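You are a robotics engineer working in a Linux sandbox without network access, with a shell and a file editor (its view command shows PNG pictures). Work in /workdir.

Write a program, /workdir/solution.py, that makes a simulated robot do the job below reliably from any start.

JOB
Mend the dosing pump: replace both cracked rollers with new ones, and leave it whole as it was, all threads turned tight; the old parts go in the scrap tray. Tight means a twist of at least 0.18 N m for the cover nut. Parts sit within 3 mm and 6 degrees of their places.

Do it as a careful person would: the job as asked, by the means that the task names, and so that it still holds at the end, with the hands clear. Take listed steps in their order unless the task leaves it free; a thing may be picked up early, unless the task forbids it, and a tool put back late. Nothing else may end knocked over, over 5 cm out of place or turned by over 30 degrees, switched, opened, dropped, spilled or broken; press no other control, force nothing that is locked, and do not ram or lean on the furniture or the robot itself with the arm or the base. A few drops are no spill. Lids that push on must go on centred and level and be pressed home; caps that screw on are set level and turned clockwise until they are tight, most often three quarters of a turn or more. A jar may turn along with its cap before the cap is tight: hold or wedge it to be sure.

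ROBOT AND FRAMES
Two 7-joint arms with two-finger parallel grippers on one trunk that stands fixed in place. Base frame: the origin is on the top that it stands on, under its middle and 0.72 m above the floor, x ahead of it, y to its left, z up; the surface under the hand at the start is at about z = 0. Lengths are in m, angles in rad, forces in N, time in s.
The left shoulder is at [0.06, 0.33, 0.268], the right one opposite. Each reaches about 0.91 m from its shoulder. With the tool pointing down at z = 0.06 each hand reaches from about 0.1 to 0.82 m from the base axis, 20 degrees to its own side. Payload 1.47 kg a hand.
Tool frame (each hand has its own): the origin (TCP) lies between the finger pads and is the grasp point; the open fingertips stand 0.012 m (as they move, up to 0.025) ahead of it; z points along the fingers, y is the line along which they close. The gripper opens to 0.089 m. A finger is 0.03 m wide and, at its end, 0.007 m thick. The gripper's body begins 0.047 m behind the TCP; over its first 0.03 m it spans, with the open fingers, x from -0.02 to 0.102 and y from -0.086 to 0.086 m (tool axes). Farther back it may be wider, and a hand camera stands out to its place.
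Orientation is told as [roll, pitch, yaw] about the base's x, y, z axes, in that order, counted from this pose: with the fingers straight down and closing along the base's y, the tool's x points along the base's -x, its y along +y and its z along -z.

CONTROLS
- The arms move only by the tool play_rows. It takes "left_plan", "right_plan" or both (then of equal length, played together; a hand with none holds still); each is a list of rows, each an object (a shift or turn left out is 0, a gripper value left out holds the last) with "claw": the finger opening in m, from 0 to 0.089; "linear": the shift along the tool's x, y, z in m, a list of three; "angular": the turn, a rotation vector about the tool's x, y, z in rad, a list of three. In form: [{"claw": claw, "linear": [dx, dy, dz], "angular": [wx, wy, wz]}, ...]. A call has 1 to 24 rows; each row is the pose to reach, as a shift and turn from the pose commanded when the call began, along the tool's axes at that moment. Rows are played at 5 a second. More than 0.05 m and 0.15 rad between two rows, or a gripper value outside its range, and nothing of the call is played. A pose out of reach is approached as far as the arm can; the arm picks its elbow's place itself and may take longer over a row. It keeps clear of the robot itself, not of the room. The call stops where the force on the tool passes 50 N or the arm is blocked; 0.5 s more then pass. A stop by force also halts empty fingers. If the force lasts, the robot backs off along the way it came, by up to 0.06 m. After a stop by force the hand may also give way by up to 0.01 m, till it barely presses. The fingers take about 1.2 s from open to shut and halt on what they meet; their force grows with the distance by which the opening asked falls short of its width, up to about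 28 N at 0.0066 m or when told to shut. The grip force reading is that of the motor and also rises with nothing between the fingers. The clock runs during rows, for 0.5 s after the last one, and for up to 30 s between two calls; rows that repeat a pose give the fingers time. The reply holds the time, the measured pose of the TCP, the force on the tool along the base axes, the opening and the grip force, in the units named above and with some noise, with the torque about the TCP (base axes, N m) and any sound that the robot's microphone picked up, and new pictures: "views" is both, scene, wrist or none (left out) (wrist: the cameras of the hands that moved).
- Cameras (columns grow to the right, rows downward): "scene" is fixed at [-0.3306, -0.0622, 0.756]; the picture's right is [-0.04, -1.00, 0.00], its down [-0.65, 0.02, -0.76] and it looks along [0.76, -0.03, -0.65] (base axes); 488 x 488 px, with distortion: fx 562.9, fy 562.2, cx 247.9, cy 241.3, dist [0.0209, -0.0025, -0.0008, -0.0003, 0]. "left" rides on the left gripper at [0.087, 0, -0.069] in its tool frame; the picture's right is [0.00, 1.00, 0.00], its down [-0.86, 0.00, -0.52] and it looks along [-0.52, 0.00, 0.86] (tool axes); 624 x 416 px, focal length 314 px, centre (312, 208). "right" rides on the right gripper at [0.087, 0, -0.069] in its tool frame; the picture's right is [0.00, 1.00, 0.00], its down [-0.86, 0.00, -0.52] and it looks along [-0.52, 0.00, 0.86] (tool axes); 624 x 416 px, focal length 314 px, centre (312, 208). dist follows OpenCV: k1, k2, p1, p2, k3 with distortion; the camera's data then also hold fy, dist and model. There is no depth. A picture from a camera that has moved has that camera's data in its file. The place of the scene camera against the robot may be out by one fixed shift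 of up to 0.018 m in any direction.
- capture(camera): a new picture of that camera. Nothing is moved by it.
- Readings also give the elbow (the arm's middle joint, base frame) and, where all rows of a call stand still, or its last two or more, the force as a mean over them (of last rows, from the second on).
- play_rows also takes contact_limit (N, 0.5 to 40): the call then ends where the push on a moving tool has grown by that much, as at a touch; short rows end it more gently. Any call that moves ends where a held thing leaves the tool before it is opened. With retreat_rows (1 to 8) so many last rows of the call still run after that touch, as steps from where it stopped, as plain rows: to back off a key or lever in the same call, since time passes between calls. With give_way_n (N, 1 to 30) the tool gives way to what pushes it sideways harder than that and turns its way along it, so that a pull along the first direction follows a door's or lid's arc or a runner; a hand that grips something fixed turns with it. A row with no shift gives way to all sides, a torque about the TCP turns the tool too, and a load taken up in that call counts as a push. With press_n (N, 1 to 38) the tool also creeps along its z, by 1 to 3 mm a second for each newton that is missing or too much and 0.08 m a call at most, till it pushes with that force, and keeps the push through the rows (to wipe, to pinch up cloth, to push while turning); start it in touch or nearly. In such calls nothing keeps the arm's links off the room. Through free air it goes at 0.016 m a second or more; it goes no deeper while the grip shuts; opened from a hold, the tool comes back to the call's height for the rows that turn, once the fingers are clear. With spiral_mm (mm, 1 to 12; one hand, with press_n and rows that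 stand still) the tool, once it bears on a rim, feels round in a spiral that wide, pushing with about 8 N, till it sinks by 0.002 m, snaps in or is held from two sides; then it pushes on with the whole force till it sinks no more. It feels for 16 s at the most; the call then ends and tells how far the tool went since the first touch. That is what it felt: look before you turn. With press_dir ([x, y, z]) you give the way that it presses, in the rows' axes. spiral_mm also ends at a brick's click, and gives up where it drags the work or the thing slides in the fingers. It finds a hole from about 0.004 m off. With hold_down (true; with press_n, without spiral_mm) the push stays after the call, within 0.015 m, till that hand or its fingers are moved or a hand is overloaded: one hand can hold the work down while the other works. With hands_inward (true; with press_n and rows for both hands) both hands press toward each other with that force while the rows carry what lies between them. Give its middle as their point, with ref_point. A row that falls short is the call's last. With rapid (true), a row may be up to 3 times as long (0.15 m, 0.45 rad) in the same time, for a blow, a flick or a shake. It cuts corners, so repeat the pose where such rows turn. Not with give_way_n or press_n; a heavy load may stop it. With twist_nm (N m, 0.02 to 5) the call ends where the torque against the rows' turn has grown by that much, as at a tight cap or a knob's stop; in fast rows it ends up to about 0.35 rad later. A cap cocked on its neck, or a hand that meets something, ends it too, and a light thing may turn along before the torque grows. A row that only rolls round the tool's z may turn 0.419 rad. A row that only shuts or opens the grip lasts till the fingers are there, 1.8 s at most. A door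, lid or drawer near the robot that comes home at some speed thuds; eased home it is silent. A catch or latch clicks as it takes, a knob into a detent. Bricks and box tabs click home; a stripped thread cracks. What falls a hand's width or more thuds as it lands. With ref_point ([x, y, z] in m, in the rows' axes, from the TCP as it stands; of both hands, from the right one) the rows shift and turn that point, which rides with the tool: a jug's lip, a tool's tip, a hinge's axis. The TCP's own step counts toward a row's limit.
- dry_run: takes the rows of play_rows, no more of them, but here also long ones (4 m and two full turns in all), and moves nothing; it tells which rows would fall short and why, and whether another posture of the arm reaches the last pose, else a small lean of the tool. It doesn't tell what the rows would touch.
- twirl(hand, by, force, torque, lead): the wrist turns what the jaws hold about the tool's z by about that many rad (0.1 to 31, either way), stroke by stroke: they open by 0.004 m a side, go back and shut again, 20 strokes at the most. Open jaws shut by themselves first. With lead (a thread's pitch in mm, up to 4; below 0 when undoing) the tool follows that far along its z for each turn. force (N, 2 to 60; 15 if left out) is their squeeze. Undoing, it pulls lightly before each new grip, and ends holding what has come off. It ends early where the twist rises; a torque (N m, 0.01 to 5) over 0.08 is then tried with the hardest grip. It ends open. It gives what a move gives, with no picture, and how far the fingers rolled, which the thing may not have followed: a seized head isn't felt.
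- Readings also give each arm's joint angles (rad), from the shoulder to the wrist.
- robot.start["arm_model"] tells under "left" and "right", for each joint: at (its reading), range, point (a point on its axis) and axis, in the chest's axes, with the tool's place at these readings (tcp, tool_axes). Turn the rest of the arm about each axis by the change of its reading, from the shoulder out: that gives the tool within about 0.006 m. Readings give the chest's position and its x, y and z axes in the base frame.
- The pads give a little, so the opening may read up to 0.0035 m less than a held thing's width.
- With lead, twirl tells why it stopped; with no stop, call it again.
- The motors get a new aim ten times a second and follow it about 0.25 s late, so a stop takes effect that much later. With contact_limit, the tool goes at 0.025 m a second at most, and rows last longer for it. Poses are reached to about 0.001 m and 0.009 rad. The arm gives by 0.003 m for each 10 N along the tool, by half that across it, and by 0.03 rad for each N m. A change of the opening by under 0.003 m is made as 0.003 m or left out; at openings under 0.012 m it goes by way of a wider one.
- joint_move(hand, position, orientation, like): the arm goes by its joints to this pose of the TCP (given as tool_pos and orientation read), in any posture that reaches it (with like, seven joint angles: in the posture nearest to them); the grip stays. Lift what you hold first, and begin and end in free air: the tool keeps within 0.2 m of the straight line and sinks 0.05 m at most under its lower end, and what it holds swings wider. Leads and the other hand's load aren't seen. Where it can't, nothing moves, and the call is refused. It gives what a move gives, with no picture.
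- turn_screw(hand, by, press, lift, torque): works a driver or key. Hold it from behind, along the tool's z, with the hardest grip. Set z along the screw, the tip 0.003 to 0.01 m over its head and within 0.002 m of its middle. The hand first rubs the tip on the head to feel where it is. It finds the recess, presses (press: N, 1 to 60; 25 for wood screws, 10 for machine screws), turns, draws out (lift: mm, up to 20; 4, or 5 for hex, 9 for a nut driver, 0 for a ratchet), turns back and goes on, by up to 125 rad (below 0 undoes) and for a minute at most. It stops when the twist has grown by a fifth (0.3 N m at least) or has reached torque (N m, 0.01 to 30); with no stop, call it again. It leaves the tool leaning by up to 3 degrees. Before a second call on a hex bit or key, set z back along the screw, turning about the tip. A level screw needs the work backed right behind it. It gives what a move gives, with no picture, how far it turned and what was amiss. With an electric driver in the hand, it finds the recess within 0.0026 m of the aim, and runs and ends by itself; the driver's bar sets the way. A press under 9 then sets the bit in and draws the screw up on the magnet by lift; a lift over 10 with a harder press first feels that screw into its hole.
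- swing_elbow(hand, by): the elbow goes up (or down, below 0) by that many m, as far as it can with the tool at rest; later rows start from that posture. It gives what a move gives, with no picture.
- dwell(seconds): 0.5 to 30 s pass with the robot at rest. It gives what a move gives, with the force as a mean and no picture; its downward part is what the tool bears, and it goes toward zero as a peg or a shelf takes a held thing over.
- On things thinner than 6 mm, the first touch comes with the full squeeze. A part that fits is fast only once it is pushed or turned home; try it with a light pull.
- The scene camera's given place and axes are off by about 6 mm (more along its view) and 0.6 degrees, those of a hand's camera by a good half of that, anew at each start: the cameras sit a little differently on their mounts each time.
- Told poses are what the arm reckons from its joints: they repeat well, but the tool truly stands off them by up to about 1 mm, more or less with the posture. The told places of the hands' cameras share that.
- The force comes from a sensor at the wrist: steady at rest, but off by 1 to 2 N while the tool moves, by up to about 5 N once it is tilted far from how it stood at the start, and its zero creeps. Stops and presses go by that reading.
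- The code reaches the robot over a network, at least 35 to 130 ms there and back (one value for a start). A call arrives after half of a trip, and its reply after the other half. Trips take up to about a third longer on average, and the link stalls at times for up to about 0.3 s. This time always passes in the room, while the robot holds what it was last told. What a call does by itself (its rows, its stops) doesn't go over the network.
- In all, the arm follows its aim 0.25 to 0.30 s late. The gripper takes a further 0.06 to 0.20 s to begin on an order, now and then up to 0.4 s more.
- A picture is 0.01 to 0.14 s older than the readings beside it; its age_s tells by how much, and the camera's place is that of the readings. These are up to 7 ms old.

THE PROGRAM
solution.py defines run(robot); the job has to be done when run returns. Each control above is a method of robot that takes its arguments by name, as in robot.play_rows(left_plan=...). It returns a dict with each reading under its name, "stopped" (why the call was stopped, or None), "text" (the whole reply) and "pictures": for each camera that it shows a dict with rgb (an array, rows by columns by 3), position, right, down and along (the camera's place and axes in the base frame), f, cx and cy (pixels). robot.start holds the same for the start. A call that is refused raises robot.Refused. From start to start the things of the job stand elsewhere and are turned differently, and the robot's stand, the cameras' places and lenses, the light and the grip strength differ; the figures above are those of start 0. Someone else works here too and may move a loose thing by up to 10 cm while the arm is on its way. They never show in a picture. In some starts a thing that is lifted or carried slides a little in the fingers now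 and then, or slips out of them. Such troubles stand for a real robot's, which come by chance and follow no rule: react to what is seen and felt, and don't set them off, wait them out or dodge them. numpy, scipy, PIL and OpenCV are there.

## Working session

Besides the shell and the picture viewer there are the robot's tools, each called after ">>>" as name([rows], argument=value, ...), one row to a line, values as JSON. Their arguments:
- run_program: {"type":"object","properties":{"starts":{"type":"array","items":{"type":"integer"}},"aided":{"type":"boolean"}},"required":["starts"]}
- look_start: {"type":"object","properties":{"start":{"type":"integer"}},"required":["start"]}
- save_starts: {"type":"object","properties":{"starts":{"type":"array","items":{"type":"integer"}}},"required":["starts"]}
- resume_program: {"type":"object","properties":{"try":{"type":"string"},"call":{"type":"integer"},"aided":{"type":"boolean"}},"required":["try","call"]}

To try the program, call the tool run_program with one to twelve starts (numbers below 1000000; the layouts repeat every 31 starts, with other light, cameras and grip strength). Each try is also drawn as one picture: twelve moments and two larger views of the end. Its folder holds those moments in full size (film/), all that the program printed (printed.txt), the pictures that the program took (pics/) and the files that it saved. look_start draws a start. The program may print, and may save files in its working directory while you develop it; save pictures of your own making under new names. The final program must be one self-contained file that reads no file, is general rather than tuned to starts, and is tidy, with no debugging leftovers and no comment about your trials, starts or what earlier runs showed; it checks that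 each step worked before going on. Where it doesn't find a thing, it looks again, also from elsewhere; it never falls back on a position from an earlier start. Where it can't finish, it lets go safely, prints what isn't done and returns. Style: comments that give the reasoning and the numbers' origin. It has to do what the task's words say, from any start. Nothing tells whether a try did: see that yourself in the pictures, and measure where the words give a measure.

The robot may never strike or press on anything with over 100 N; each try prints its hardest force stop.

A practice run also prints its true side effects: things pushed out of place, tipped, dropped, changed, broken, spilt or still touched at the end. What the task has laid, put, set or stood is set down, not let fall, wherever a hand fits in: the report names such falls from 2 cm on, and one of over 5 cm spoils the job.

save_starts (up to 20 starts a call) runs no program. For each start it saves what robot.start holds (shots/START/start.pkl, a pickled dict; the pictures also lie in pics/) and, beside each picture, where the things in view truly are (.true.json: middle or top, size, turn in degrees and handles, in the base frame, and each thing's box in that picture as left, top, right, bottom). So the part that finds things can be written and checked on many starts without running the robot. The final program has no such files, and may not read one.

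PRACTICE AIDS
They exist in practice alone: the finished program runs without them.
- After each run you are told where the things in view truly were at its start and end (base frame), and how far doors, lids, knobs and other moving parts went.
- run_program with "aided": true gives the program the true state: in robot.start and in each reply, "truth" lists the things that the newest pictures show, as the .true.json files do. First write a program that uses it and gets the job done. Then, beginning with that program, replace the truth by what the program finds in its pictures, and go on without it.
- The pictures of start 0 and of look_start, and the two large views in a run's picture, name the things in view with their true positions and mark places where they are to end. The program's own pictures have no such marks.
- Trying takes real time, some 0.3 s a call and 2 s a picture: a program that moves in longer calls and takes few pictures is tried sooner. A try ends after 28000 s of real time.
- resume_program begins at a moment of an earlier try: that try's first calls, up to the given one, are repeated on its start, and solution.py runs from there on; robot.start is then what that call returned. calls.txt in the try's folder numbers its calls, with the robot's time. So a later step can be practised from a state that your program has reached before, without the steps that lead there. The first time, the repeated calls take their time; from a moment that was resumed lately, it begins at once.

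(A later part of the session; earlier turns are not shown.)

```bash
cd /workdir && cat dev/bench.py
```

```text
# ---------------------------------------------------------------- the pump

class Pump:
    """The pump's frame: its origin lies between the studs, u runs along them and v toward the closed end."""

    STUD, ROTOR, PIN = 0.062, 0.010, 0.0205  # the studs' u, the rotor's v, the roller pins' u
    # The fixed pieces as (u, v, half length, half width, top): housing, feet, hose tails, tube with its wall, rotor.
    PIECES = [(0, 0, 0.077, 0.074, 0.051), (0, 0, 0.100, 0.012, 0.012), (0, -0.083, 0.058, 0.010, 0.032),
              (0, 0.002, 0.046, 0.055, 0.075), (0, ROTOR, 0.024, 0.004, 0.096),
              (-STUD, 0, 0.006, 0.006, 0.121), (STUD, 0, 0.006, 0.006, 0.121)]

    def __init__(self, place, yaw):
        self.place, self.yaw = np.array(place[:2], float), float(yaw)

    def point(self, u, v, z):
        return at(self.place + u * unit(self.yaw) + v * unit(self.yaw + np.pi / 2), z)

    def local(self, p):
        return (np.asarray(p)[..., :2] - self.place) @ turned(self.yaw)[:2, :2]

    def marks(self):
        """What shows best on the closed pump, as (kind, top, heading): the two nuts and the cover's handle."""
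        return [(NUT, self.point(-self.STUD, 0, 0.127), 0.0), (NUT, self.point(self.STUD, 0, 0.127), 0.0),
                (COVER, self.point(0, 0, 0.125), self.yaw + np.pi / 2)]

    def facing(self, views):
        """Above 0 if the frame is the right way round: the black wall bends at +v, the white tube block lies at -v."""
        wall = [(0.044 * np.cos(a), self.ROTOR + 0.044 * np.sin(a), 0.0615) for a in np.linspace(0.6, np.pi - 0.6, 15)]
        tube_block = [(u, -0.0455, 0.075) for u in np.linspace(-0.034, 0.034, 15)]
        score = 0.0
        for view in views:
            light = np.log(view.tint("white") + 10)
            for points, sign in ((wall, -1), (tube_block, 1)):
                sides = [np.array([self.point(u, way * v, z) for u, v, z in points]) for way in (1, -1)]
                if all(view.inside(view.project(side)).all() for side in sides):
                    # Glare on the cover only brightens, so the darker part of the line tells.
                    here, opposite = (np.percentile(view.at_points(light, side), 30) for side in sides)
                    score += sign * (here - opposite)
        return score


def fit_pump(views, pump, mount, mount_play, reaches):
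    """Fits the pump's frame, and the camera's mount within `mount_play` times its usual error, to the marks' outlines.

    Seen from opposite sides, an error of the mount shifts the pump in opposite ways; so the two can be told apart.
    Returns the pump, the mount and the least share of a mark's outline that was found.
    """
    x = np.concatenate([pump.place, [pump.yaw], mount, [0.0, 0.0]])
    spread = mount_play * np.array([0.003] * 3 + [0.006] * 3)
    for reach in reaches:
        edges = []
        for view in views:
            view.set_mount(x[3:9])
            edges.append([outline_edges(view, kind.shape, top, turned(yaw), kind.colour, reach)
                          for kind, top, yaw in Pump(x, x[2]).marks()])

        def by_mark(x):
            for view in views:
                view.set_mount(x[3:9])
            return [np.concatenate([edge_misses(view, found[k], top, turned(yaw)) for view, found in zip(views, edges)])
                    + x[9 + (kind is COVER)] for k, (kind, top, yaw) in enumerate(Pump(x, x[2]).marks())]

        x = least_squares(lambda x: np.concatenate(by_mark(x) + [2 * (x[3:9] - mount) / spread, x[9:]]), x, loss="soft_l1",
                          f_scale=reach / 6, x_scale=[1e-3, 1e-3, 1e-2, *spread / 3, 1, 1]).x
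    share = min((np.abs(misses) < 1.5).sum() for misses in by_mark(x)) / (OUTLINE_POINTS * len(views))
    return Pump(x, x[2]), x[3:9], share


def spot_pump(view):
    """The closed pump, roughly and perhaps the wrong way round: a blue handle with a black nut on either side."""
    for pixels in view.blobs(view.mask("blue"), 60)[:3]:
        flat = view.on_plane(pixels, 0.117)[:, :2]
        spreads, ways = np.linalg.eigh(np.cov(flat.T))
        if not 0.04 < np.sqrt(12 * spreads[1]) < 0.08:  # the length of a strip with that spread
            continue
        light = blurred(view.rgb[..., 2], 3)
        guesses = [Pump(flat.mean(0), np.arctan2(ways[1, 0], ways[0, 0]) + d) for d in np.linspace(-0.4, 0.4, 17)]
        guess = min(guesses, key=lambda p: view.at_points(light, [p.point(u, 0, 0.12) for u in (-p.STUD, p.STUD)]).sum())
        pump, _, share = fit_pump([view], guess, np.zeros(6), 0.3, (7, 4, 3))
        if share > 0.45:
            return pump
    return None


# ---------------------------------------------------------------- what is in the way

# The hand in the tool frame, as the other hand's camera shows it. A finger's y counts from its pad. Knuckles and
# camera are drawn out backward, to take in the room that they sweep on the last 45 mm of the way to a grip.
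FINGER = skin([(TIP, -0.015, 0.015, 0, 0.008), (0.008, -0.015, 0.015, 0, 0.012), (-0.008, -0.016, 0.016, 0, 0.018),
               (-0.025, -0.017, 0.017, 0, 0.026), (-0.041, -0.013, 0.013, 0, 0.052), (-0.09, -0.012, 0.012, 0, 0.052)])
PALM = np.vstack([piece.reshape(-1, 3) for piece in (
    skin([(-0.047, -0.024, 0.024, -0.052, 0.052), (-0.06, -0.027, 0.027, -0.057, 0.057),
          (-0.16, -0.04, 0.04, -0.05, 0.05), (-0.22, -0.05, 0.05, -0.05, 0.05)], 9, 0.6),
    skin([(-0.064, 0.088, 0.101, -0.016, 0.016), (-0.08, 0.068, 0.111, -0.016, 0.016),
          (-0.13, 0.036, 0.112, -0.016, 0.016)], 5),
    skin([(-0.081, -0.059, -0.03, -0.019, 0.019), (-0.16, -0.059, -0.03, -0.019, 0.019)], 4))])


def fingers(opening):
    return [(FINGER + [0, opening / 2, 0]) * [1, side, 1] for side in (-1, 1)]


def finger_bodies(opening):
    """What the hand's camera sees of the fingers, as convex pieces in the tool frame."""
    return [rings[k:k + 2].reshape(-1, 3) for rings in fingers(opening) for k in range(len(rings) - 1)
            if rings[k, 0, 2] > -0.05]


def hand_points(opening):
    return np.vstack([finger.reshape(-1, 3) for finger in fingers(opening)] + [PALM])


class Solid:
    """An upright block with rounded corners that reaches from the bench up to `top`."""

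    def __init__(self, top, yaw, half, rounding=0.0):
        self.top, self.yaw, self.half, self.rounding = np.array(top, float), yaw, np.array(half[:2], float), rounding

    def beside(self, points):
        """Level distance of points from its sides; below 0 inside."""
        out = np.abs((points[..., :2] - self.top[:2]) @ turned(self.yaw)[:2, :2]) - self.half + self.rounding
        return np.linalg.norm(np.maximum(out, 0), axis=-1) + np.minimum(out.max(-1), 0) - self.rounding

    def distance(self, points):
        beside, above = self.beside(points), points[..., 2] - self.top[2]
        return np.hypot(np.maximum(beside, 0), np.maximum(above, 0)) + np.minimum(np.maximum(beside, above), 0)

    def corners(self):
        return self.top + block(*self.half, self.top[2], 0) @ turned(self.yaw).T


class BenchMap:
    """The bench round the robot in 5 mm cells: where it was seen bare, and where something unknown stands."""

    CELL, LOW, HIGH = 0.005, np.array([-0.2, -0.7]), np.array([0.9, 0.8])

    def __init__(self, views, solids, pump):
        xs, ys = (np.arange(low, high, self.CELL) for low, high in zip(self.LOW, self.HIGH))
        self.cells = np.dstack(np.meshgrid(xs, ys, [0.0]))
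        seen, plain, bare = np.zeros((3,) + self.cells.shape[:2], bool)
        for view in views:
            pixel = view.project(self.cells)
            sight = view.open & ~view.covered([solid.corners() for solid in solids], 5)
            valid = view.inside(pixel, 5) & (view.sample(sight, pixel) > 0.9)
            valid &= np.linalg.norm(self.cells - view.place, axis=2) < 0.7
            seen |= valid
            for cells, pixels in zip((plain, bare), view.bare_bench()):
                cells |= valid & (view.sample(pixels, pixel) > 0.9)
        # Thin lines, as the mat's edge, and specks are no obstacle.
        coarse = lambda mask, how: cv2.morphologyEx(mask.astype(np.uint8), how, disc(4)) > 0
        free, clutter = coarse(bare, cv2.MORPH_CLOSE), coarse(seen & ~plain, cv2.MORPH_OPEN)
        self.even_room, self.room, self.in_clutter = self.depth(bare), self.depth(free), self.depth(clutter)
        # Behind the pump stands the leaflet, whose blank margin looks like bench: there only the surely bare counts as free.
        doubtful = (pump.local(self.cells)[..., 1] > 0.1) & ~free
        doubtful &= np.min([solid.beside(self.cells) for solid in solids], axis=0) > 0.03
        unknown = clutter | coarse(doubtful, cv2.MORPH_OPEN)
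        self.in_unknown = self.depth(unknown) - self.depth(~unknown)

    def depth(self, mask):
        return cv2.distanceTransform(mask.astype(np.uint8), cv2.DIST_L2, 5) * self.CELL

    def least_under(self, image, foot):
        """For each cell, the image's least value under a solid that stands there."""
        count = int(np.hypot(*foot.half) / self.CELL) + 1
        steps = np.arange(-count, count + 1) * self.CELL
        return cv2.erode(image.astype(np.float32), (foot.beside(np.dstack(np.meshgrid(steps, steps))) < 0).astype(np.uint8))

    def look_up(self, image, points):
        index = np.round((np.asarray(points)[..., :2] - self.LOW) / self.CELL).astype(int)
        return image[np.clip(index[..., 1], 0, image.shape[0] - 1), np.clip(index[..., 0], 0, image.shape[1] - 1)]

    def distance(self, points):
        """Distance from unknown things, taken to rise twice as steeply as they go in (a propped card: 1.4) up to 0.28 m."""
        height = points[..., 2] - 0.02
        return np.maximum((height - 2 * self.look_up(self.in_unknown, points)) / np.sqrt(5), height - 0.26)
```

```bash
cd /workdir && sed -n 1,400p dev/flow.py
```

```text
# ---------------------------------------------------------------- the hand among the things

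HOVER = 0.045  # from this far short of a grip the camera sees the part clear of the fingers
LEAD = 0.001  # the pitch of the studs' thread
THREAD = 0.006  # how far a nut screws down from where it first sits on its stud


def heading(axes):
    return np.arctan2(axes[1, 0], axes[0, 0])


class Part:
    """A thing of the job. `where` is "pump", "bench", "tray", "hand" or "lost"; `seat` is its place in the pump."""

    def __init__(self, name, kind, top, yaw, where, seat=None, rise=0.0):
        self.name, self.kind, self.top, self.yaw, self.where = name, kind, np.array(top, float), yaw, where
        self.seat, self.seat_yaw = seat, yaw
        self.rise = rise  # how far it must rise from its seat to be 8 mm clear of its pin, shaft or stud
        # Of the last grip: its top's place and its axes in the tool frame, the hand's lean (pitch, roll)
        # that has it most nearly upright, and its heading less the hand's at that lean.
        self.offset, self.held_axes, self.lean, self.turn = np.zeros(3), UPRIGHT, (0.0, 0.0), 0.0
        self.floor = None  # the height that it stands on, known while it is where the hand put it
        self.spot = None  # the room kept for it on the bench
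        self.missed = []  # places where a closer look did not show it

    def note_grip(self, pose, axes):
        self.offset = pose.axes.T @ (self.top - pose.place)
        self.held_axes = pose.axes.T @ axes
        self.offset[1] = self.held_axes[1, 2] * self.kind.height / 2  # the jaws centre it
        self.lean = best_lean(self.held_axes[:, 2])[0]
        self.turn = heading(Pose(None, 0.0, *self.lean).axes @ self.held_axes)

    def held_points(self):
        return self.offset + self.kind.skin @ self.held_axes.T

    def solids(self):
        kind = self.kind
        if self.where in ("hand", "lost"):
            return []
        if kind is TRAY:  # four walls, 3 mm thick
            axes, (a, b) = turned(self.yaw), kind.half
            return [Solid(self.top + axes @ [x, y, 0], self.yaw, half) for s in (-1, 1)
                    for x, y, half in ((s * (a - 0.002), 0, (0.002, b)), (0, s * (b - 0.002), (a, 0.002)))]
        solids = [Solid(self.top, self.yaw, kind.half, kind.radius if kind.round else 0)]
        return solids + ([Solid(self.top - [0, 0, kind.height], self.yaw, kind.base)] if kind.base else [])


# The leans (pitch, roll) at which neither camera nor palm touches the bench before the fingers do.
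LEANS = [(pitch / 20, roll / 20) for pitch in range(-13, 21) for roll in range(-10, 11)]
UP_AT_LEAN = np.array([Pose(None, 0.0, *lean).axes[2] for lean in LEANS])


def best_lean(up):
    """The lean that has this direction of the tool frame most nearly upward, and the angle that is left."""
    best = np.argmax(UP_AT_LEAN @ up)
    return LEANS[best], np.arccos(min(UP_AT_LEAN[best] @ up, 1))


def grip_pose(kind, top, yaw, pitch=0.0, shift=0.0):
    """The pose that grips a standing part `shift` off the fingers' middle; None if under 5 mm of it is held.

    The fingertips go to their usual depth, or less deep if a leaning finger's corner would touch the bench.
    """
    depth = min(TIP - kind.hold, kind.tall - 0.015 * abs(np.sin(pitch)) - 0.0015)
    if depth - shift * np.tan(pitch) < 0.005:
        return None
    return Pose(top + at(shift * unit(yaw), -depth), yaw, pitch).backed(TIP)


class Hand:
    """The working hand with its camera, and what it knows of the things round it."""

    def __init__(self, robot):
        self.robot, self.arm, self.other = robot, Arm(robot, "left"), Arm(robot, "right")
        self.pump = self.map = self.held = None
        self.parts = []
        # The feet of both arms and the mast between them.
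        self.trunk = [Solid(at(place, 0.6), 0, (r, r), r) for place, r in
                      ((self.arm.shoulder, 0.063), (self.other.shoulder, 0.063), ((0, 0), 0.05))]

    def look(self):
        arm, pose = self.arm, self.arm.pose
        picture = self.robot.capture(camera=arm.side)["pictures"][arm.side]
        if arm.gains is None:
            arm.gains = white_balance(picture)
        return View(picture, arm.gains, arm.mount, [pose.place + body @ pose.axes.T for body in finger_bodies(arm.width)])

    def solids(self, skip=None):
        pump = self.pump
        fixed = [Solid(pump.point(u, v, top), pump.yaw, half) for u, v, *half, top in Pump.PIECES] if pump else []
        return fixed + [solid for part in self.parts if part is not skip for solid in part.solids()]

    def outside(self, opening):
        """Points on the hand and on its load, in the tool frame."""
        return np.vstack([hand_points(opening)] + ([self.held.held_points()] if self.held else []))

    def room(self, poses, outside, skip=None):
        """For each pose: how far these points of the tool stay from known things, unknown things and the trunk."""
        points = np.array([pose.place + outside @ pose.axes.T for pose in poses])
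        low = points[:, points[..., 2].min(0) < 0.17]  # what is known ends at 0.13 m
        return [np.min([thing.distance(cloud).min(1, initial=1) for thing in things] + [np.ones(len(poses))], axis=0)
                for things, cloud in ((self.solids(skip), low), ([self.map] if self.map else [], points), (self.trunk, points))]

    def ranked(self, choices, opening, skip):
        """Of (pose, cost) pairs the poses that touch nothing, best first: roomy, upright, easy on the wrist, well within reach."""
        arm = self.arm
        choices = [(pose, cost) for pose, cost in choices if pose]
        if not choices:
            return []
        poses, costs = zip(*choices)
        known, unknown, trunk = self.room(poses, self.outside(opening), skip)
        wrists = np.abs([arm.wrist_for(pose) for pose in poses])
        stretch = np.array([np.linalg.norm(arm.within_reach(pose).place - pose.place) for pose in poses])
        # The robot keeps the flange 0.2 m from the arm's own shoulder axis and 0.12 m from the other's.
        flanges = np.array([pose.backed(0.12).place[:2] for pose in poses])
        own, foreign = (np.linalg.norm(flanges - shoulder, axis=1) for shoulder in (arm.shoulder, self.other.shoulder))
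        score = (np.minimum(known, 0.015) + 0.5 * np.minimum(unknown, 0.035) + 0.3 * np.minimum(trunk, 0.025)
                 + 0.4 * np.minimum(own, 0.23) + 0.4 * np.minimum(foreign, 0.14) - stretch
                 - 0.02 * np.array([np.hypot(pose.pitch, pose.roll) for pose in poses])
                 - 0.0005 * wrists - 0.03 * np.maximum(wrists - 2.4, 0))
        # Over its foot an arm is 15 mm thinner all round; the dry run has the last word there.
        possible = (known > 0.0015) & (unknown > -0.02) & (trunk > -0.012) & (stretch < 0.012) & (own > 0.16) & (foreign > 0.1)
        return [poses[k] for k in np.argsort(np.array(costs) - score) if possible[k]]

    def routes(self, goal, opening):
        """Ways to a pose as lists of stops, up, across and down, with 2 cm of room; the shortest come first."""
        arm, here = self.arm, self.arm.aimed
        outside = self.outside(max(opening, arm.width))[::3]
        wrists = (np.clip(arm.wrist, -WRIST_END, WRIST_END), arm.wrist_for(goal))
        # A way round leads farther from the trunk, where the hand also has room to turn.
        middle, hub = (here.place + goal.place) / 2, np.array([0.27, 0.0, 0.0])
        detours = [[], [arm.with_wrist(middle + [0.07, 0, 0], np.mean(wrists))], [here.moved_to(hub), goal.moved_to(hub)]]
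        detours += [[arm.with_wrist(place, wrist) for wrist in wrists] for place in (hub, middle + [0.14, 0, 0])]
        found = []
        for order, detour in enumerate(detours):
            for rise in np.arange(0, 0.25, 0.02):
                height = max(here.place[2], goal.place[2]) + rise
                sinks = height > goal.place[2] + 1e-4
                # The arm lags and would cut a corner, so each is given twice.
                stops = [arm.within_reach(stop.at_height(height)) for stop in [here, here] + detour + [goal, goal] * int(sinks)]
                across = [pose for pose in arm.path(stops + [goal], 0.015, 0.15) if pose.place[2] > height - 1e-4]
                known, unknown, _ = self.room(across, outside)
                if min(known.min(), unknown.min()) > 0.02:
                    found.append((rise + 0.05 * order, stops + [goal]))
                    break
        return [stops for _, stops in sorted(found, key=lambda way: way[0])]

    def approach(self, poses, back, opening=None):
        """Goes to `back` short of the first of these poses that the arm can get to, and returns that pose."""
        self.arm.mend_posture()
        trials = 0
        for pose in poses[:40]:
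            for stops in self.routes(pose.backed(back), opening or 0):
                trials += 1
                all_the_way, gets_there = self.arm.trial(stops + [pose])
                if all_the_way:
                    try:
                        if self.go(stops, opening):
                            raise Failure("the %s arm was stopped on its way" % self.arm.side)
                        return pose
                    except NoWay:  # the dry run passed by a hair; the next pose gets its ways from here
                        break
                if not gets_there:
                    break
            if trials > 60:
                break
        raise NoWay("the %s arm has no way there" % self.arm.side)

    def go(self, stops, opening=None, **options):
        stopped = self.arm.follow(stops, opening, **options)
        self.check_load()
        return stopped

    def check_load(self):
        """The jaws are told to shut, so they close in when the part is gone."""
        part = self.held
        if part and self.arm.width < part.kind.width - 0.005:
            self.held, part.where, part.top, part.floor = None, "lost", at(self.arm.aim, part.kind.tall), None
            raise Failure("the %s slipped out of the fingers" % part.name)

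    def lower(self, pose, force, slack=0.004):
        """Goes to the pose until something is touched; returns how far short of it the hand is."""
        for limit in (force, force + 2):  # the reading swings by 2 N in motion, so an early stop is tried once more
            stopped = self.go([pose], step=0.005, contact_limit=limit)
            short = (pose.place - self.arm.pose.place) @ pose.axes[:, 2]
            if not stopped or short < slack:
                break
        return short

    def back_off(self, distance, **options):
        return self.go([self.arm.aimed.backed(distance)], **options)

    def lower_round(self, part, pose):
        """Takes the open fingers down on both sides of a part."""
        if self.lower(pose, 4) > 0.004:
            self.back_off(HOVER, step=0.015)
            raise Failure("something is in the way of the fingers at the " + part.name)

    def close_on(self, part):
        width = self.arm.grip(0)
        if abs(width - part.kind.width) > 0.0035:  # the pads give by that much
            self.arm.grip(max(width, part.kind.width) + 0.012)
            self.back_off(HOVER, step=0.015)
            raise Failure("the fingers closed to %.1f mm, which is not the %s" % (width * 1000, part.name))
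        self.held, part.where = part, "hand"
        part.note_grip(self.arm.pose, turned(part.yaw))

    def let_go(self, where):
        part, pose = self.held, self.arm.pose
        self.held, part.where, part.missed = None, where, []
        part.top, part.yaw = pose.place + pose.axes @ part.offset, pose.yaw + part.turn
        part.floor = MAT * (part.top[2] - part.kind.tall > MAT / 2) if where == "bench" else None
        self.arm.grip(part.kind.width + 0.013)
        self.back_off(HOVER, step=0.015)

    def park(self, arm):
        """Takes a hand far from the line of the mat, but not toward the wall, which is 0.39 m behind the pump."""
        pump = self.pump
        lane = np.array([pump.point(u, 0, 0)[:2] for u in np.arange(-0.4, 0.11, 0.05)])
        places = [arm.shoulder + reach * unit(angle) for reach in (0.26, 0.32, 0.38) for angle in np.radians(range(-45, 46, 10))]
        places.sort(key=lambda p: 9 * max(pump.local(p)[1] - 0.26, 0) - np.linalg.norm(lane - p, axis=1).min())
        # The right shoulder bulges toward the work unless it is flipped; that swing needs room behind.
        flip = arm.side == "right" and pump.local(arm.shoulder)[1] < 0.1
        for place in places[:4]:
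            try:
                arm.mend_posture()
                arm.follow([arm.within_reach(Pose(at(arm.aim, 0.43), arm.aimed.yaw)),
                            arm.with_wrist(at(place, 0.43), np.clip(arm.wrist, -2.2, 2.2))], step=0.045)
                if flip:
                    arm.repose(at(place, 0.43), flipped=True)
                if not flip or abs(arm.joints[2]) > 2:
                    return
            except (Failure, self.robot.Refused):
                continue
        print("The %s arm could not be put quite out of the way." % arm.side)

    def change_hands(self):
        self.park(self.arm)
        self.arm, self.other = self.other, self.arm
        if abs(self.arm.joints[2]) > 2:
            self.arm.repose(self.arm.aim)


# ---------------------------------------------------------------- getting to know the bench

class Surveyor(Hand):
    """Finds the things of the job, and finds them again."""

    def __init__(self, robot):
        super().__init__(robot)
        self.tray = None
        self.views, self.blocked = [], []
        self.main_arm = self.arm

    def look_down_on(self, place, height=0.36):
        """A picture from nearly straight over a place, or from as near to that as trunk and reach let the hand come."""
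        arm = self.arm
        away = np.array([max(place[0], 0.23), place[1]]) - arm.shoulder
        place = at(arm.shoulder + away * max(0.28 / np.linalg.norm(away), 1), height)
        poses = [arm.within_reach(Pose(place, yaw, 0.45)) for yaw in (0, 0.5, -0.5, 1.0, np.pi)]
        self.approach([pose for pose in poses if abs(arm.wrist_for(pose)) < 3.0], 0, None if self.held else 0.04)
        return self.look()

    def look_closely(self, place, yaw):
        """A close picture of a place, with the hand at about that heading."""
        # The place comes to lie a little over the picture's middle, clear of the fingers.
        camera, sight = np.array([0.087, 0, -0.069]), np.array([-0.42, 0, 0.907])
        poses = [(Pose(place, yaw + turn), distance, 0.01 * abs(turn) + 0.05 * distance)
                 for turn in np.radians(range(-45, 46, 15)) for distance in (0.18, 0.23, 0.28)]
        choices = [(pose.moved_to(place - pose.axes @ (camera + (distance - 0.02) * sight)), cost) for pose, distance, cost in poses]
        self.approach(self.ranked(choices, 0.04, None), 0.02, 0.04)
        return self.look()

    def looks(self, places, height=0.36):
        """Pictures from over those of the places that the hand can get to, one by one."""
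        for place in places:
            try:
                yield self.look_down_on(place, height)
            except NoWay:
                continue

    def find_pump(self, lookouts):
        self.go([Pose(at(self.arm.aim, max(self.arm.aim[2], 0.38)), self.arm.aimed.yaw)])
        self.views = []
        for view in self.looks(lookouts, 0.38):
            self.views.append(view)
            pump = spot_pump(view)
            facing = pump.facing(self.views) if pump else 0
            if abs(facing) > 0.3:
                self.pump = Pump(pump.place, pump.yaw + np.pi * (facing < 0))
                return
        raise Failure("the pump is not to be seen")

    def measure_pump(self):
        """Looks at the pump closely from opposite sides, which gives its place and the camera's true mount."""
        views, aside = [], at(unit(self.other.bearing(self.pump.place)), 0)
        for turns in ((1, 0.5, 1.5), (-1, -0.5, -1.5), (0, 2), (2, 0)):
            poses = [Pose(self.pump.point(0, 0, 0.19) + shift * aside, self.pump.yaw + turn * np.pi / 2)
                     for shift in (0, 0.04) for turn in turns]
            try:
                self.approach([pose for pose in poses if abs(self.arm.wrist_for(pose)) < WRIST_END], 0, 0.045)
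            except NoWay:
                continue
            views.append(self.look())
            if len(views) >= 2:
                pump, mount, share = fit_pump(views, self.pump, np.zeros(6), 1.0, (20, 10, 5, 3, 3))
                if share > 0.55:
                    self.pump, self.arm.mount = Pump(pump.place, pump.yaw + np.pi * (pump.facing(views) < 0)), mount
                    return
        raise Failure("the pump's place could not be measured")

    def list_parts(self):
        """The closed pump's parts, at the heights of this model."""
        pump = self.pump

        def part(name, kind, u, v, top, rise, turn=0.0):
            self.parts.append(Part(name, kind, pump.point(u, v, top), pump.yaw + turn, "pump", pump.point(u, v, top), rise))
            return self.parts[-1]

        self.nuts = [part("nut", NUT, side * Pump.STUD, 0, 0.127, 0.020) for side in (-1, 1)]
        self.cover = part("cover", COVER, 0, 0, 0.125, 0.082, np.pi / 2)
        self.cap = part("rotor cap", CAP, 0, Pump.ROTOR, 0.101, 0.020)
        self.bar = part("rotor bar", BAR, 0, Pump.ROTOR, 0.087, 0.027)
        self.old_rollers = [part("cracked roller", OLD_ROLLER, side * Pump.PIN, Pump.ROTOR, 0.077, 0.041) for side in (-1, 1)]

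    def loose(self, views, kind, skip=None):
        """Sightings on the bench, best first, that are neither a known thing, nor print, nor twice the same."""
        taken = [solid for solid in self.solids(skip) if solid.top[2] > 0.04] + self.trunk
        taken += [solid for part in self.parts if part is not skip and part.kind is kind for solid in part.solids()]
        found = []
        for seen in sorted((seen for view in views for seen in sightings(view, kind, skip and skip.floor)),
                           key=lambda seen: -seen.share):
            if (all(solid.beside(seen.top) > 0.002 for solid in taken)
                    and all(np.linalg.norm(seen.top - other.top) > max(0.015, kind.radius) for other in found)
                    and (self.map is None or self.map.look_up(self.map.in_clutter, seen.top) < 0.025)):
                found.append(seen)
        return found

    def survey(self):
        """Finds the tray and the new rollers, and maps the free bench."""
        for view in self.views:
            view.set_mount(self.arm.mount)
        lookouts = [(0.02, -0.02), (-0.3, -0.02), (-0.12, -0.12), (0.05, 0.15), (-0.45, 0.05), (0.08, -0.17), (-0.15, 0.1),
                    (-0.35, -0.15)]
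        pump_parts = self.parts
        for count, view in enumerate(self.looks([self.pump.point(u, v, 0) for u, v in lookouts])):
            self.views.append(view)
            if count == 0:
                continue
            self.map, self.parts = None, pump_parts
            trays = self.loose(self.views, TRAY)[:1]
            known = self.solids() + self.trunk + [Solid(seen.top, seen.yaw, TRAY.half) for seen in trays]
            self.map = BenchMap(self.views, known, self.pump)
            rollers = self.loose(self.views, NEW_ROLLER)[:2]
            if trays and len(rollers) == 2:
                self.tray = Part("scrap tray", TRAY, trays[0].top, trays[0].yaw, "bench")
                self.new_rollers = [Part("new roller", NEW_ROLLER, seen.top, self.pump.yaw, "bench", old.seat, old.rise)
                                    for seen, old in zip(rollers, self.old_rollers)]
                self.parts = pump_parts + [self.tray] + self.new_rollers
                spots = self.free_spots(self.cover)
                if spots:  # the largest part has the first choice
                    self.cover.spot = Solid(at(spots[0][0], COVER.tall), spots[0][1], COVER.base)
                    return
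        raise Failure("there is no room on the bench for the cover" if self.tray else
                      "the scrap tray and two new rollers were not all found")

    def free_spots(self, part):
        """Places and headings on the bare bench with room for a part and the fingers, near to the pump first."""
        kind, bench = part.kind, self.map
        kept = [other.spot for other in self.parts if other is not part and other.spot and other.where == "pump"]
        things = self.solids(part) + kept + self.blocked + [Solid(self.tray.top, self.tray.yaw, TRAY.half)]
        gaps = np.min([solid.beside(bench.cells) for solid in things] + [-bench.in_unknown], axis=0)
        trunk = np.min([solid.beside(bench.cells) for solid in self.trunk], axis=0)
        # An arm folds to 0.2 m and, lifting, stretches to 0.69 m; the bench ends 0.37 m before the pump.
        strain = np.max([np.abs(np.linalg.norm(bench.cells[..., :2] - arm.shoulder, axis=2) - 0.445)
                         for arm in (self.arm, self.main_arm)], axis=0)
        handy = (strain < 0.215) & (trunk > 0.09) & (np.abs(self.pump.local(bench.cells)[..., 1]) < 0.26)
        cramped = np.maximum(0.13 - trunk, 0) + np.maximum(0.15 - bench.cells[..., 0], 0) + np.maximum(strain - 0.16, 0)
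        way = np.linalg.norm(bench.cells[..., :2] - self.pump.place, axis=2) + 3 * cramped
        found = []
        for yaw in np.radians([0] if kind.round else range(0, 180, 15)):
            foot = Solid(np.zeros(3), yaw, kind.base or kind.half, kind.radius if kind.round else 0)
            gap, room, even_room, from_trunk = (bench.least_under(image, foot)
                                                for image in (gaps, bench.room, bench.even_room, trunk))
            cost = way + 0.25 * (even_room < 0.007) + 6 * np.maximum(0.045 - gap, 0)
            found += [(cost[row, column], bench.cells[row, column], yaw)
                      for row, column in np.argwhere(handy & (gap > 0.012) & (room > 0) & (from_trunk > 0.02))]
        spots = []
        for _, place, yaw in sorted(found, key=lambda spot: spot[0])[:3000]:
            if len(spots) < 6 and all(np.linalg.norm(place - other) > 0.03 for other, _ in spots):
                spots.append((place, yaw))
        return spots

    def recognise(self, part, view):
        """Takes the part's place from the picture, if that shows it within the 10 cm that it may have been moved, or so."""
        near = [seen for seen in self.loose([view], part.kind, part)
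                if (part.where == "lost" or np.linalg.norm(seen.top - part.top) < 0.13)
                and sum(np.linalg.norm(seen.top - place) < 0.012 for place in part.missed) < 2]
```

```bash
cd /workdir && sed -n 400,800p dev/flow.py
```

```text
                and sum(np.linalg.norm(seen.top - place) < 0.012 for place in part.missed) < 2]
        if near:
            self.update(part, min(near, key=lambda seen: np.linalg.norm(seen.top - part.top)))
        return bool(near)

    @staticmethod
    def update(part, seen):
        if not part.kind.round:  # its ends look alike; it has turned the lesser way
            part.yaw += wrap(2 * (seen.yaw - part.yaw)) / 2
        if np.linalg.norm(seen.top - part.top) > 0.008:
            part.floor = None
        part.top, part.where = seen.top, "bench"

    def search(self, part):
        """Looks for a part from over its last place, then from all along the bench."""
        part.floor = None
        along = [self.pump.point(u, v, 0) for u, v in ((-0.15, 0), (0.05, 0), (-0.35, 0), (-0.15, -0.15), (-0.15, 0.12))]
        for places, height in (([part.top], 0.26), (along, 0.36)):
            for view in self.looks(places, height):
                if self.recognise(part, view):
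                    return
                part.where = "lost"
        raise Failure("the %s is not to be seen" % part.name)

    def find_tray(self):
        """Looks for the tray anew; what is in it has gone along."""
        tray = self.tray
        top, yaw = tray.top, tray.yaw
        self.search(tray)
        for part in self.parts:
            if part.where == "tray":
                part.top = tray.top + turned(tray.yaw - yaw) @ (part.top - top)

    def shows(self, part, top, yaw):
        """Whether a new picture shows the part within 4 mm of that place."""
        seen = settle(self.look(), part.kind, top, yaw)
        return seen.share > 0.4 and np.linalg.norm(seen.top - top) < 0.004


# ---------------------------------------------------------------- the job

class Mechanic(Surveyor):
    """The steps of the job."""

    # -------- taking and laying down

    def seat_poses(self, part, lift=0.0):
        """Grips at a part's seat. The fingers close across the rotor, where the pump has room for them."""
        if part.kind is NUT:
            poses = [self.arm.with_wrist(part.seat, wrist) for wrist in (0, 0.8, -0.8, 1.6, -1.6, 2.3, -2.3)]
        elif part is self.held and not part.kind.round:
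            poses = [Pose(part.seat, part.seat_yaw - part.turn + turn) for turn in ((0, np.pi) if part.kind is BAR else (0,))]
        else:
            poses = sorted((Pose(part.seat, part.seat_yaw + turn) for turn in (0, np.pi)),
                           key=lambda pose: abs(self.arm.wrist_for(pose)))
        offset = part.offset if part is self.held else [0, 0, part.kind.hold]
        return [pose.moved_to(part.seat + [0, 0, lift] - pose.axes @ offset) for pose in poses]

    def take_out(self, part):
        """Takes a part that is not screwed on straight up out of the pump."""
        pose = self.approach(self.seat_poses(part), HOVER, part.kind.width + 0.013)
        self.lower_round(part, pose)
        self.close_on(part)
        if self.back_off(part.rise, step=0.005, contact_limit=25):  # the cap pops at under 10 N
            self.go([pose], step=0.005, contact_limit=5)
            self.let_go("pump")
            raise Failure("the %s does not come off" % part.name)

    def hover_over(self, part):
        """Goes to HOVER short of the best grip on a part that stands on the bench, and returns that grip's pose.

        A round part in a corner is gripped with a lean and little play; any other as it was in the pump.
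        """
        kind = part.kind
        if kind.round:
            leans = [(0.0, 0.0)] + [(pitch, shift) for pitch in (-0.35, -0.55, 0.5, 0.9) for shift in (0.0, -0.007, 0.007)]
            choices = [(grip_pose(kind, part.top, yaw, pitch, shift), 0.3 * abs(shift))
                       for yaw in np.radians(range(0, 360, 10)) for pitch, shift in leans]
        else:
            choices = [(grip_pose(kind, part.top, part.yaw - part.turn + turn), cost) for turn, cost in ((0, 0.0), (np.pi, 0.02))]
        try:
            return self.approach(self.ranked(choices, kind.width + 0.018, part), HOVER, kind.width + 0.018)
        except NoWay:
            return self.approach(self.ranked(choices, kind.width + 0.008, part), HOVER, kind.width + 0.008)

    def pick_up(self, part):
        """Takes a part from the bench. It may be moved at any time, so it is looked at from above and between the fingers."""
        for _ in range(6):
            if part.where == "lost":
                self.search(part)
            pose = self.hover_over(part)
            top, yaw = part.top, part.yaw
            if not self.recognise(part, self.look()):
                part.where = "lost"
                part.missed.append(top)
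            elif np.linalg.norm(part.top - top) < 0.008 and abs(part.yaw - yaw) < 0.2:
                pose = pose._replace(place=pose.place + part.top - top, yaw=pose.yaw + part.yaw - yaw)
                self.go([pose.backed(0.03)], step=0.01)
                self.lower_round(part, pose)
                if self.shows(part, part.top, part.yaw):
                    self.close_on(part)
                    self.back_off(0.02, step=0.007)
                    return
                self.back_off(HOVER, step=0.015)
        raise Failure("the %s is never where it was last seen" % part.name)

    def fetch(self, part):
        """Has the other hand bring a part that the working hand cannot get at."""
        self.change_hands()
        try:
            self.search(part)
            self.pick_up(part)
            self.lay_aside(part)
        finally:
            self.empty_hand()
            self.change_hands()

    def get_hold(self, part):
        """Takes the part from wherever it is."""
        if part.where == "lost":
            self.search(part)
        if part.where == "pump":
            (self.unscrew if part.kind is NUT else self.take_out)(part)
        elif part.where == "bench":
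            try:
                self.pick_up(part)
            except NoWay:
                self.fetch(part)
                self.pick_up(part)

    def set_down(self, pose, where):
        """Lowers the held part from over the pose until it stands, and lets go."""
        part = self.held
        # The pose is for the bench itself; on the mat the part stands 3 mm sooner, having slid perhaps 10 mm sooner.
        self.lower(pose.moved_to(pose.place - [0, 0, 0.005]), 3, 0.010)
        short = self.arm.pose.place[2] - pose.place[2]
        if not -0.004 < short < 0.016:
            self.blocked.append(Solid(at(pose.place, 0), 0, (0.01, 0.01)))
            self.back_off(0.03)
            raise Failure("the %s does not come to stand where it should" % part.name)
        self.let_go(where)

    def standing_pose(self, place, yaw):
        """The pose that has the held part as upright as it can be, with it or a finger touching down at that place."""
        part = self.held
        pose = Pose(place, yaw, *part.lean)
        middle = pose.axes @ (part.offset - part.held_axes[:, 2] * part.kind.tall / 2)
        return pose.moved_to(place - at(middle, (self.outside(self.arm.width) @ pose.axes[2]).min()))

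    def set_down_at(self, places, opening, back):
        """Goes to `back` short of the best of these (place, yaw, cost) for the held part, and returns that pose."""
        poses = [(self.standing_pose(place, yaw), cost) for place, yaw, cost in places]
        choices = [(pose, cost + 0.001 * abs(self.arm.wrist_for(pose) - self.arm.wrist)) for pose, cost in poses]
        return self.approach(self.ranked(choices, opening, self.held), back)

    def lay_aside(self, part):
        places = [(spot, yaw, 0.002 * order) for order, (spot, along) in enumerate(self.free_spots(part))
                  for yaw in (np.radians(range(0, 360, 20)) if part.kind.round else along - part.turn + np.array([0, np.pi]))]
        if not places:
            raise Failure("there is no room on the bench for the " + part.name)
        self.set_down(self.set_down_at(places, self.arm.width + 0.016, 0.025), "bench")

    def empty_hand(self):
        """Lays down what the hand still holds: on a free spot or, failing that, on whatever is right under it."""
        try:
            if self.held:
                self.lay_aside(self.held)
        except (Failure, self.robot.Refused):
            if self.held:
                self.lower(self.arm.aimed.at_height(0.02), 3)
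                self.let_go("lost")

    def scrap(self, part):
        """Stands an old roller in the tray, whose floor is 4 mm thick."""
        tray = self.tray
        for _ in range(4):
            places = [(tray.top + turned(tray.yaw) @ [x, y, 0.004 - TRAY.tall], yaw, 0.01 * np.hypot(x, y))
                      for x in np.linspace(-0.045, 0.045, 5) for y in np.linspace(-0.03, 0.03, 3)
                      for yaw in np.radians(range(0, 360, 30))]
            pose = self.set_down_at(places, self.arm.width + 0.013, 0.11)
            seen = settle(self.look(), TRAY, tray.top, tray.yaw, (8, 4, 3))
            if seen.share > 0.45 and np.linalg.norm(seen.top - tray.top) < 0.006:
                self.go([pose.backed(0.035)])
                return self.set_down(pose, "tray")
            self.find_tray()
        raise Failure("the scrap tray is never where it was last seen")

    # -------- putting in

    def check_grip(self, part):
        """A part that has slid in the fingers would miss its pin; in a true grip it is seen within 1.5 mm."""
        pose = self.arm.pose
        top = pose.place + pose.axes @ part.offset
        seen = settle(self.look(), part.kind, top, pose.yaw + part.turn, (12, 6, 3))
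        if seen.share > 0.6 and np.linalg.norm(seen.top - top) > 0.0035:
            raise Failure("the %s has slid in the fingers" % part.name)

    def put_in(self, part):
        """Lowers the held part onto its pins, shaft or studs, down to its seat; a nut to where its thread begins."""
        lift = THREAD * (part.kind is NUT)
        pose = self.approach(self.seat_poses(part, lift), part.rise)
        self.check_grip(part)
        self.arm.heard = ""
        short = self.lower(pose.backed(-0.002), 4, 0.005) - 0.002
        for _ in range(2):
            if short > 0.0025:  # it stands on a tip; the chamfers lead in from 1.5 mm, a spiral from 4 mm
                self.arm.press(6, 5, spiral_mm=4)
                self.check_load()
                short = self.arm.pose.place[2] - pose.place[2]
        # On a tip a part stands 6 mm high or more; in its seat it may seem 3 mm high if the mat was misjudged.
        if short > 0.0045 or (part.kind is CAP and not self.snap()):
            self.go([pose.backed(part.rise)], step=0.005)
            raise Failure("the %s does not go home" % part.name)
        self.let_go("pump")
        self.check_seat(part, lift)

    def snap(self):
        """Presses ever harder until the snap is heard."""
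        for force in (12, 18, 24):
            self.arm.press(force, 8)
            self.check_load()
            if "snap" in self.arm.heard:
                return True
        return False

    def check_seat(self, part, lift=0.0):
        """Makes sure, if need be from a second height, that the part has stayed where it was let go."""
        part.top, part.yaw = part.seat + [0, 0, lift], part.seat_yaw
        for _ in range(2):
            if self.shows(part, part.top, part.yaw):
                return
            self.back_off(0.03)
        part.where = "lost"
        raise Failure("the %s is not seen in its seat" % part.name)

    # -------- the nuts

    def reach_for(self, nut):
        """Takes the open fingers to a nut on its stud. Returns the wrist's angles at the clockwise and the other end."""
        self.lower_round(nut, self.approach(self.seat_poses(nut, nut.top[2] - nut.seat[2]), HOVER, NUT.width + 0.012))
        ends = [self.arm.wrist - self.arm.free_roll(way) for way in (1, -1)]
        if ends[1] - ends[0] < 1.0:
            raise Failure("the hand has no room to turn at the nut")
        return ends

    def regrip(self, nut, wrist):
        """Opens by 4 mm a side, rolls back to that wrist angle and shuts again."""
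        if self.held:
            self.held, nut.where = None, "pump"
            self.arm.grip(NUT.width + 0.008)
        self.arm.roll(self.arm.wrist - wrist)
        self.close_on(nut)

    def screw(self, nut, angle, **options):
        nut.top[2] -= self.arm.roll(angle, LEAD, **options) * LEAD / (2 * np.pi)

    def unscrew(self, nut):
        clockwise, anticlockwise = self.reach_for(nut)
        for _ in range(80):
            self.regrip(nut, clockwise)
            self.screw(nut, self.arm.wrist - anticlockwise)
            risen = nut.top[2] - nut.seat[2]
            if risen > THREAD + 0.0002:
                here = self.arm.aimed
                if not self.back_off(0.004, step=0.001, contact_limit=5):
                    self.back_off(nut.rise, step=0.005)
                    return
                self.go([here])
            if risen > 2 * THREAD:
                break
        self.let_go("pump")
        nut.top = nut.seat + [0, 0, THREAD / 2]
        raise Failure("the nut does not come off")

    def wind_up(self, nut, end, zero, twists):
        """Turns on in steps, noting the twist after each, until the nut is tight, the stroke ends or nothing bears.

        Tight is the 0.18 N m asked for and three times a reading's noise, thrice over. The pads let the nut
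        slip at 0.3 to 0.45 N m, so with a weak grip ten steps of slipping over 0.23 N m have to do.
        """
        idle = 0
        for _ in range(int((self.arm.wrist - end) / 0.15)):
            self.screw(nut, 0.15)
            twists.append(self.arm.read("ft_torque")[2] - zero)
            over = lambda least: sum(twist > least for twist in twists)
            if over(0.28) >= 3 or (over(0.23) >= 3 and over(0.15) >= 10):
                return True
            idle = 0 if twists[-1] > 0.1 else idle + 1
            if idle > 7:
                break
        return False

    def tighten(self, nut):
        clockwise, anticlockwise = self.reach_for(nut)
        zero, twists = np.mean([self.robot.dwell(seconds=0.5)[self.arm.side + "_ft_torque"][2] for _ in range(3)]), []
        for _ in range(80):
            self.regrip(nut, anticlockwise)
            bears = max(twists[-3:], default=0) > 0.1
            if not bears:
                self.screw(nut, self.arm.wrist - clockwise, twist_nm=0.1)
            if (bears or self.arm.reply["stopped"]) and self.wind_up(nut, clockwise, zero, twists):
                self.let_go("pump")
                return self.check_seat(nut)
            if nut.top[2] < nut.seat[2] - 0.002:
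                break
        self.let_go("pump")
        nut.top = nut.seat + [0, 0, THREAD / 2]
        raise Failure("the nut turns without getting tight")

    # -------- whole steps

    def remove(self, part):
        self.get_hold(part)
        if part.kind is OLD_ROLLER:
            self.scrap(part)
        else:
            self.lay_aside(part)

    def fit(self, part):
        for _ in range(3):
            if part is self.held:  # the grip has slid or leans, and does not fit into the pump
                self.lay_aside(part)
            self.get_hold(part)
            if np.hypot(*part.lean) < 0.1:
                self.put_in(part)
                return self.tighten(part) if part.kind is NUT else None
        raise Failure("the %s cannot be gripped from above" % part.name)

    def attempt(self, step, *arguments):
        """Does a step, and again from the state that it was left in if it fails."""
        for left in range(4, -1, -1):
            try:
                return step(*arguments)
            except (Failure, self.robot.Refused) as why:
                if not left:
                    raise
                print("Trying again:", why)

    def prepare(self):
        """The left hand, which starts over the work, does the job unless a nut lies beyond its reach."""
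        side = self.arm.aim[1]
        self.attempt(self.find_pump, [(0.25, side), (0.25, side - 0.15), (0.4, side - 0.1), (0.3, side + 0.2), (0.5, side + 0.1)])
        if max(np.linalg.norm(top[:2] - self.arm.shoulder) for _, top, _ in self.pump.marks()) > 0.69:
            self.change_hands()
            self.main_arm = self.arm
            self.attempt(self.find_pump, [self.pump.point(u, v, 0) for u, v in ((-0.03, -0.02), (0.05, 0), (-0.1, 0.05))])
        else:
            self.park(self.other)
        self.attempt(self.measure_pump)
        self.list_parts()
        self.survey()
        return ([(self.remove, part) for part in self.nuts + [self.cover, self.cap, self.bar] + self.old_rollers]
                + [(self.fit, part) for part in self.new_rollers + [self.bar, self.cap, self.cover] + self.nuts])

    def leave(self):
        """Puts down what is held and takes the hand up, clear of the work."""
        self.empty_hand()
        arm = self.arm
        self.go([arm.within_reach(arm.aimed.at_height(max(arm.aim[2], 0.28)))])


def run(robot):
    mechanic, steps = Mechanic(robot), None
    try:
        steps = mechanic.prepare()
        while steps:
            mechanic.attempt(*steps[0])
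            del steps[0]
        print("The pump is mended.")
    except (Failure, robot.Refused) as why:
        print("Stopped:", why)
        print("Not done:", ", ".join("%s %s" % (step.__name__, part.name) for step, part in steps) if steps else "the whole job")
    try:
        mechanic.leave()
    except (Failure, robot.Refused) as why:
        print("The hand could not be taken clear:", why)
```

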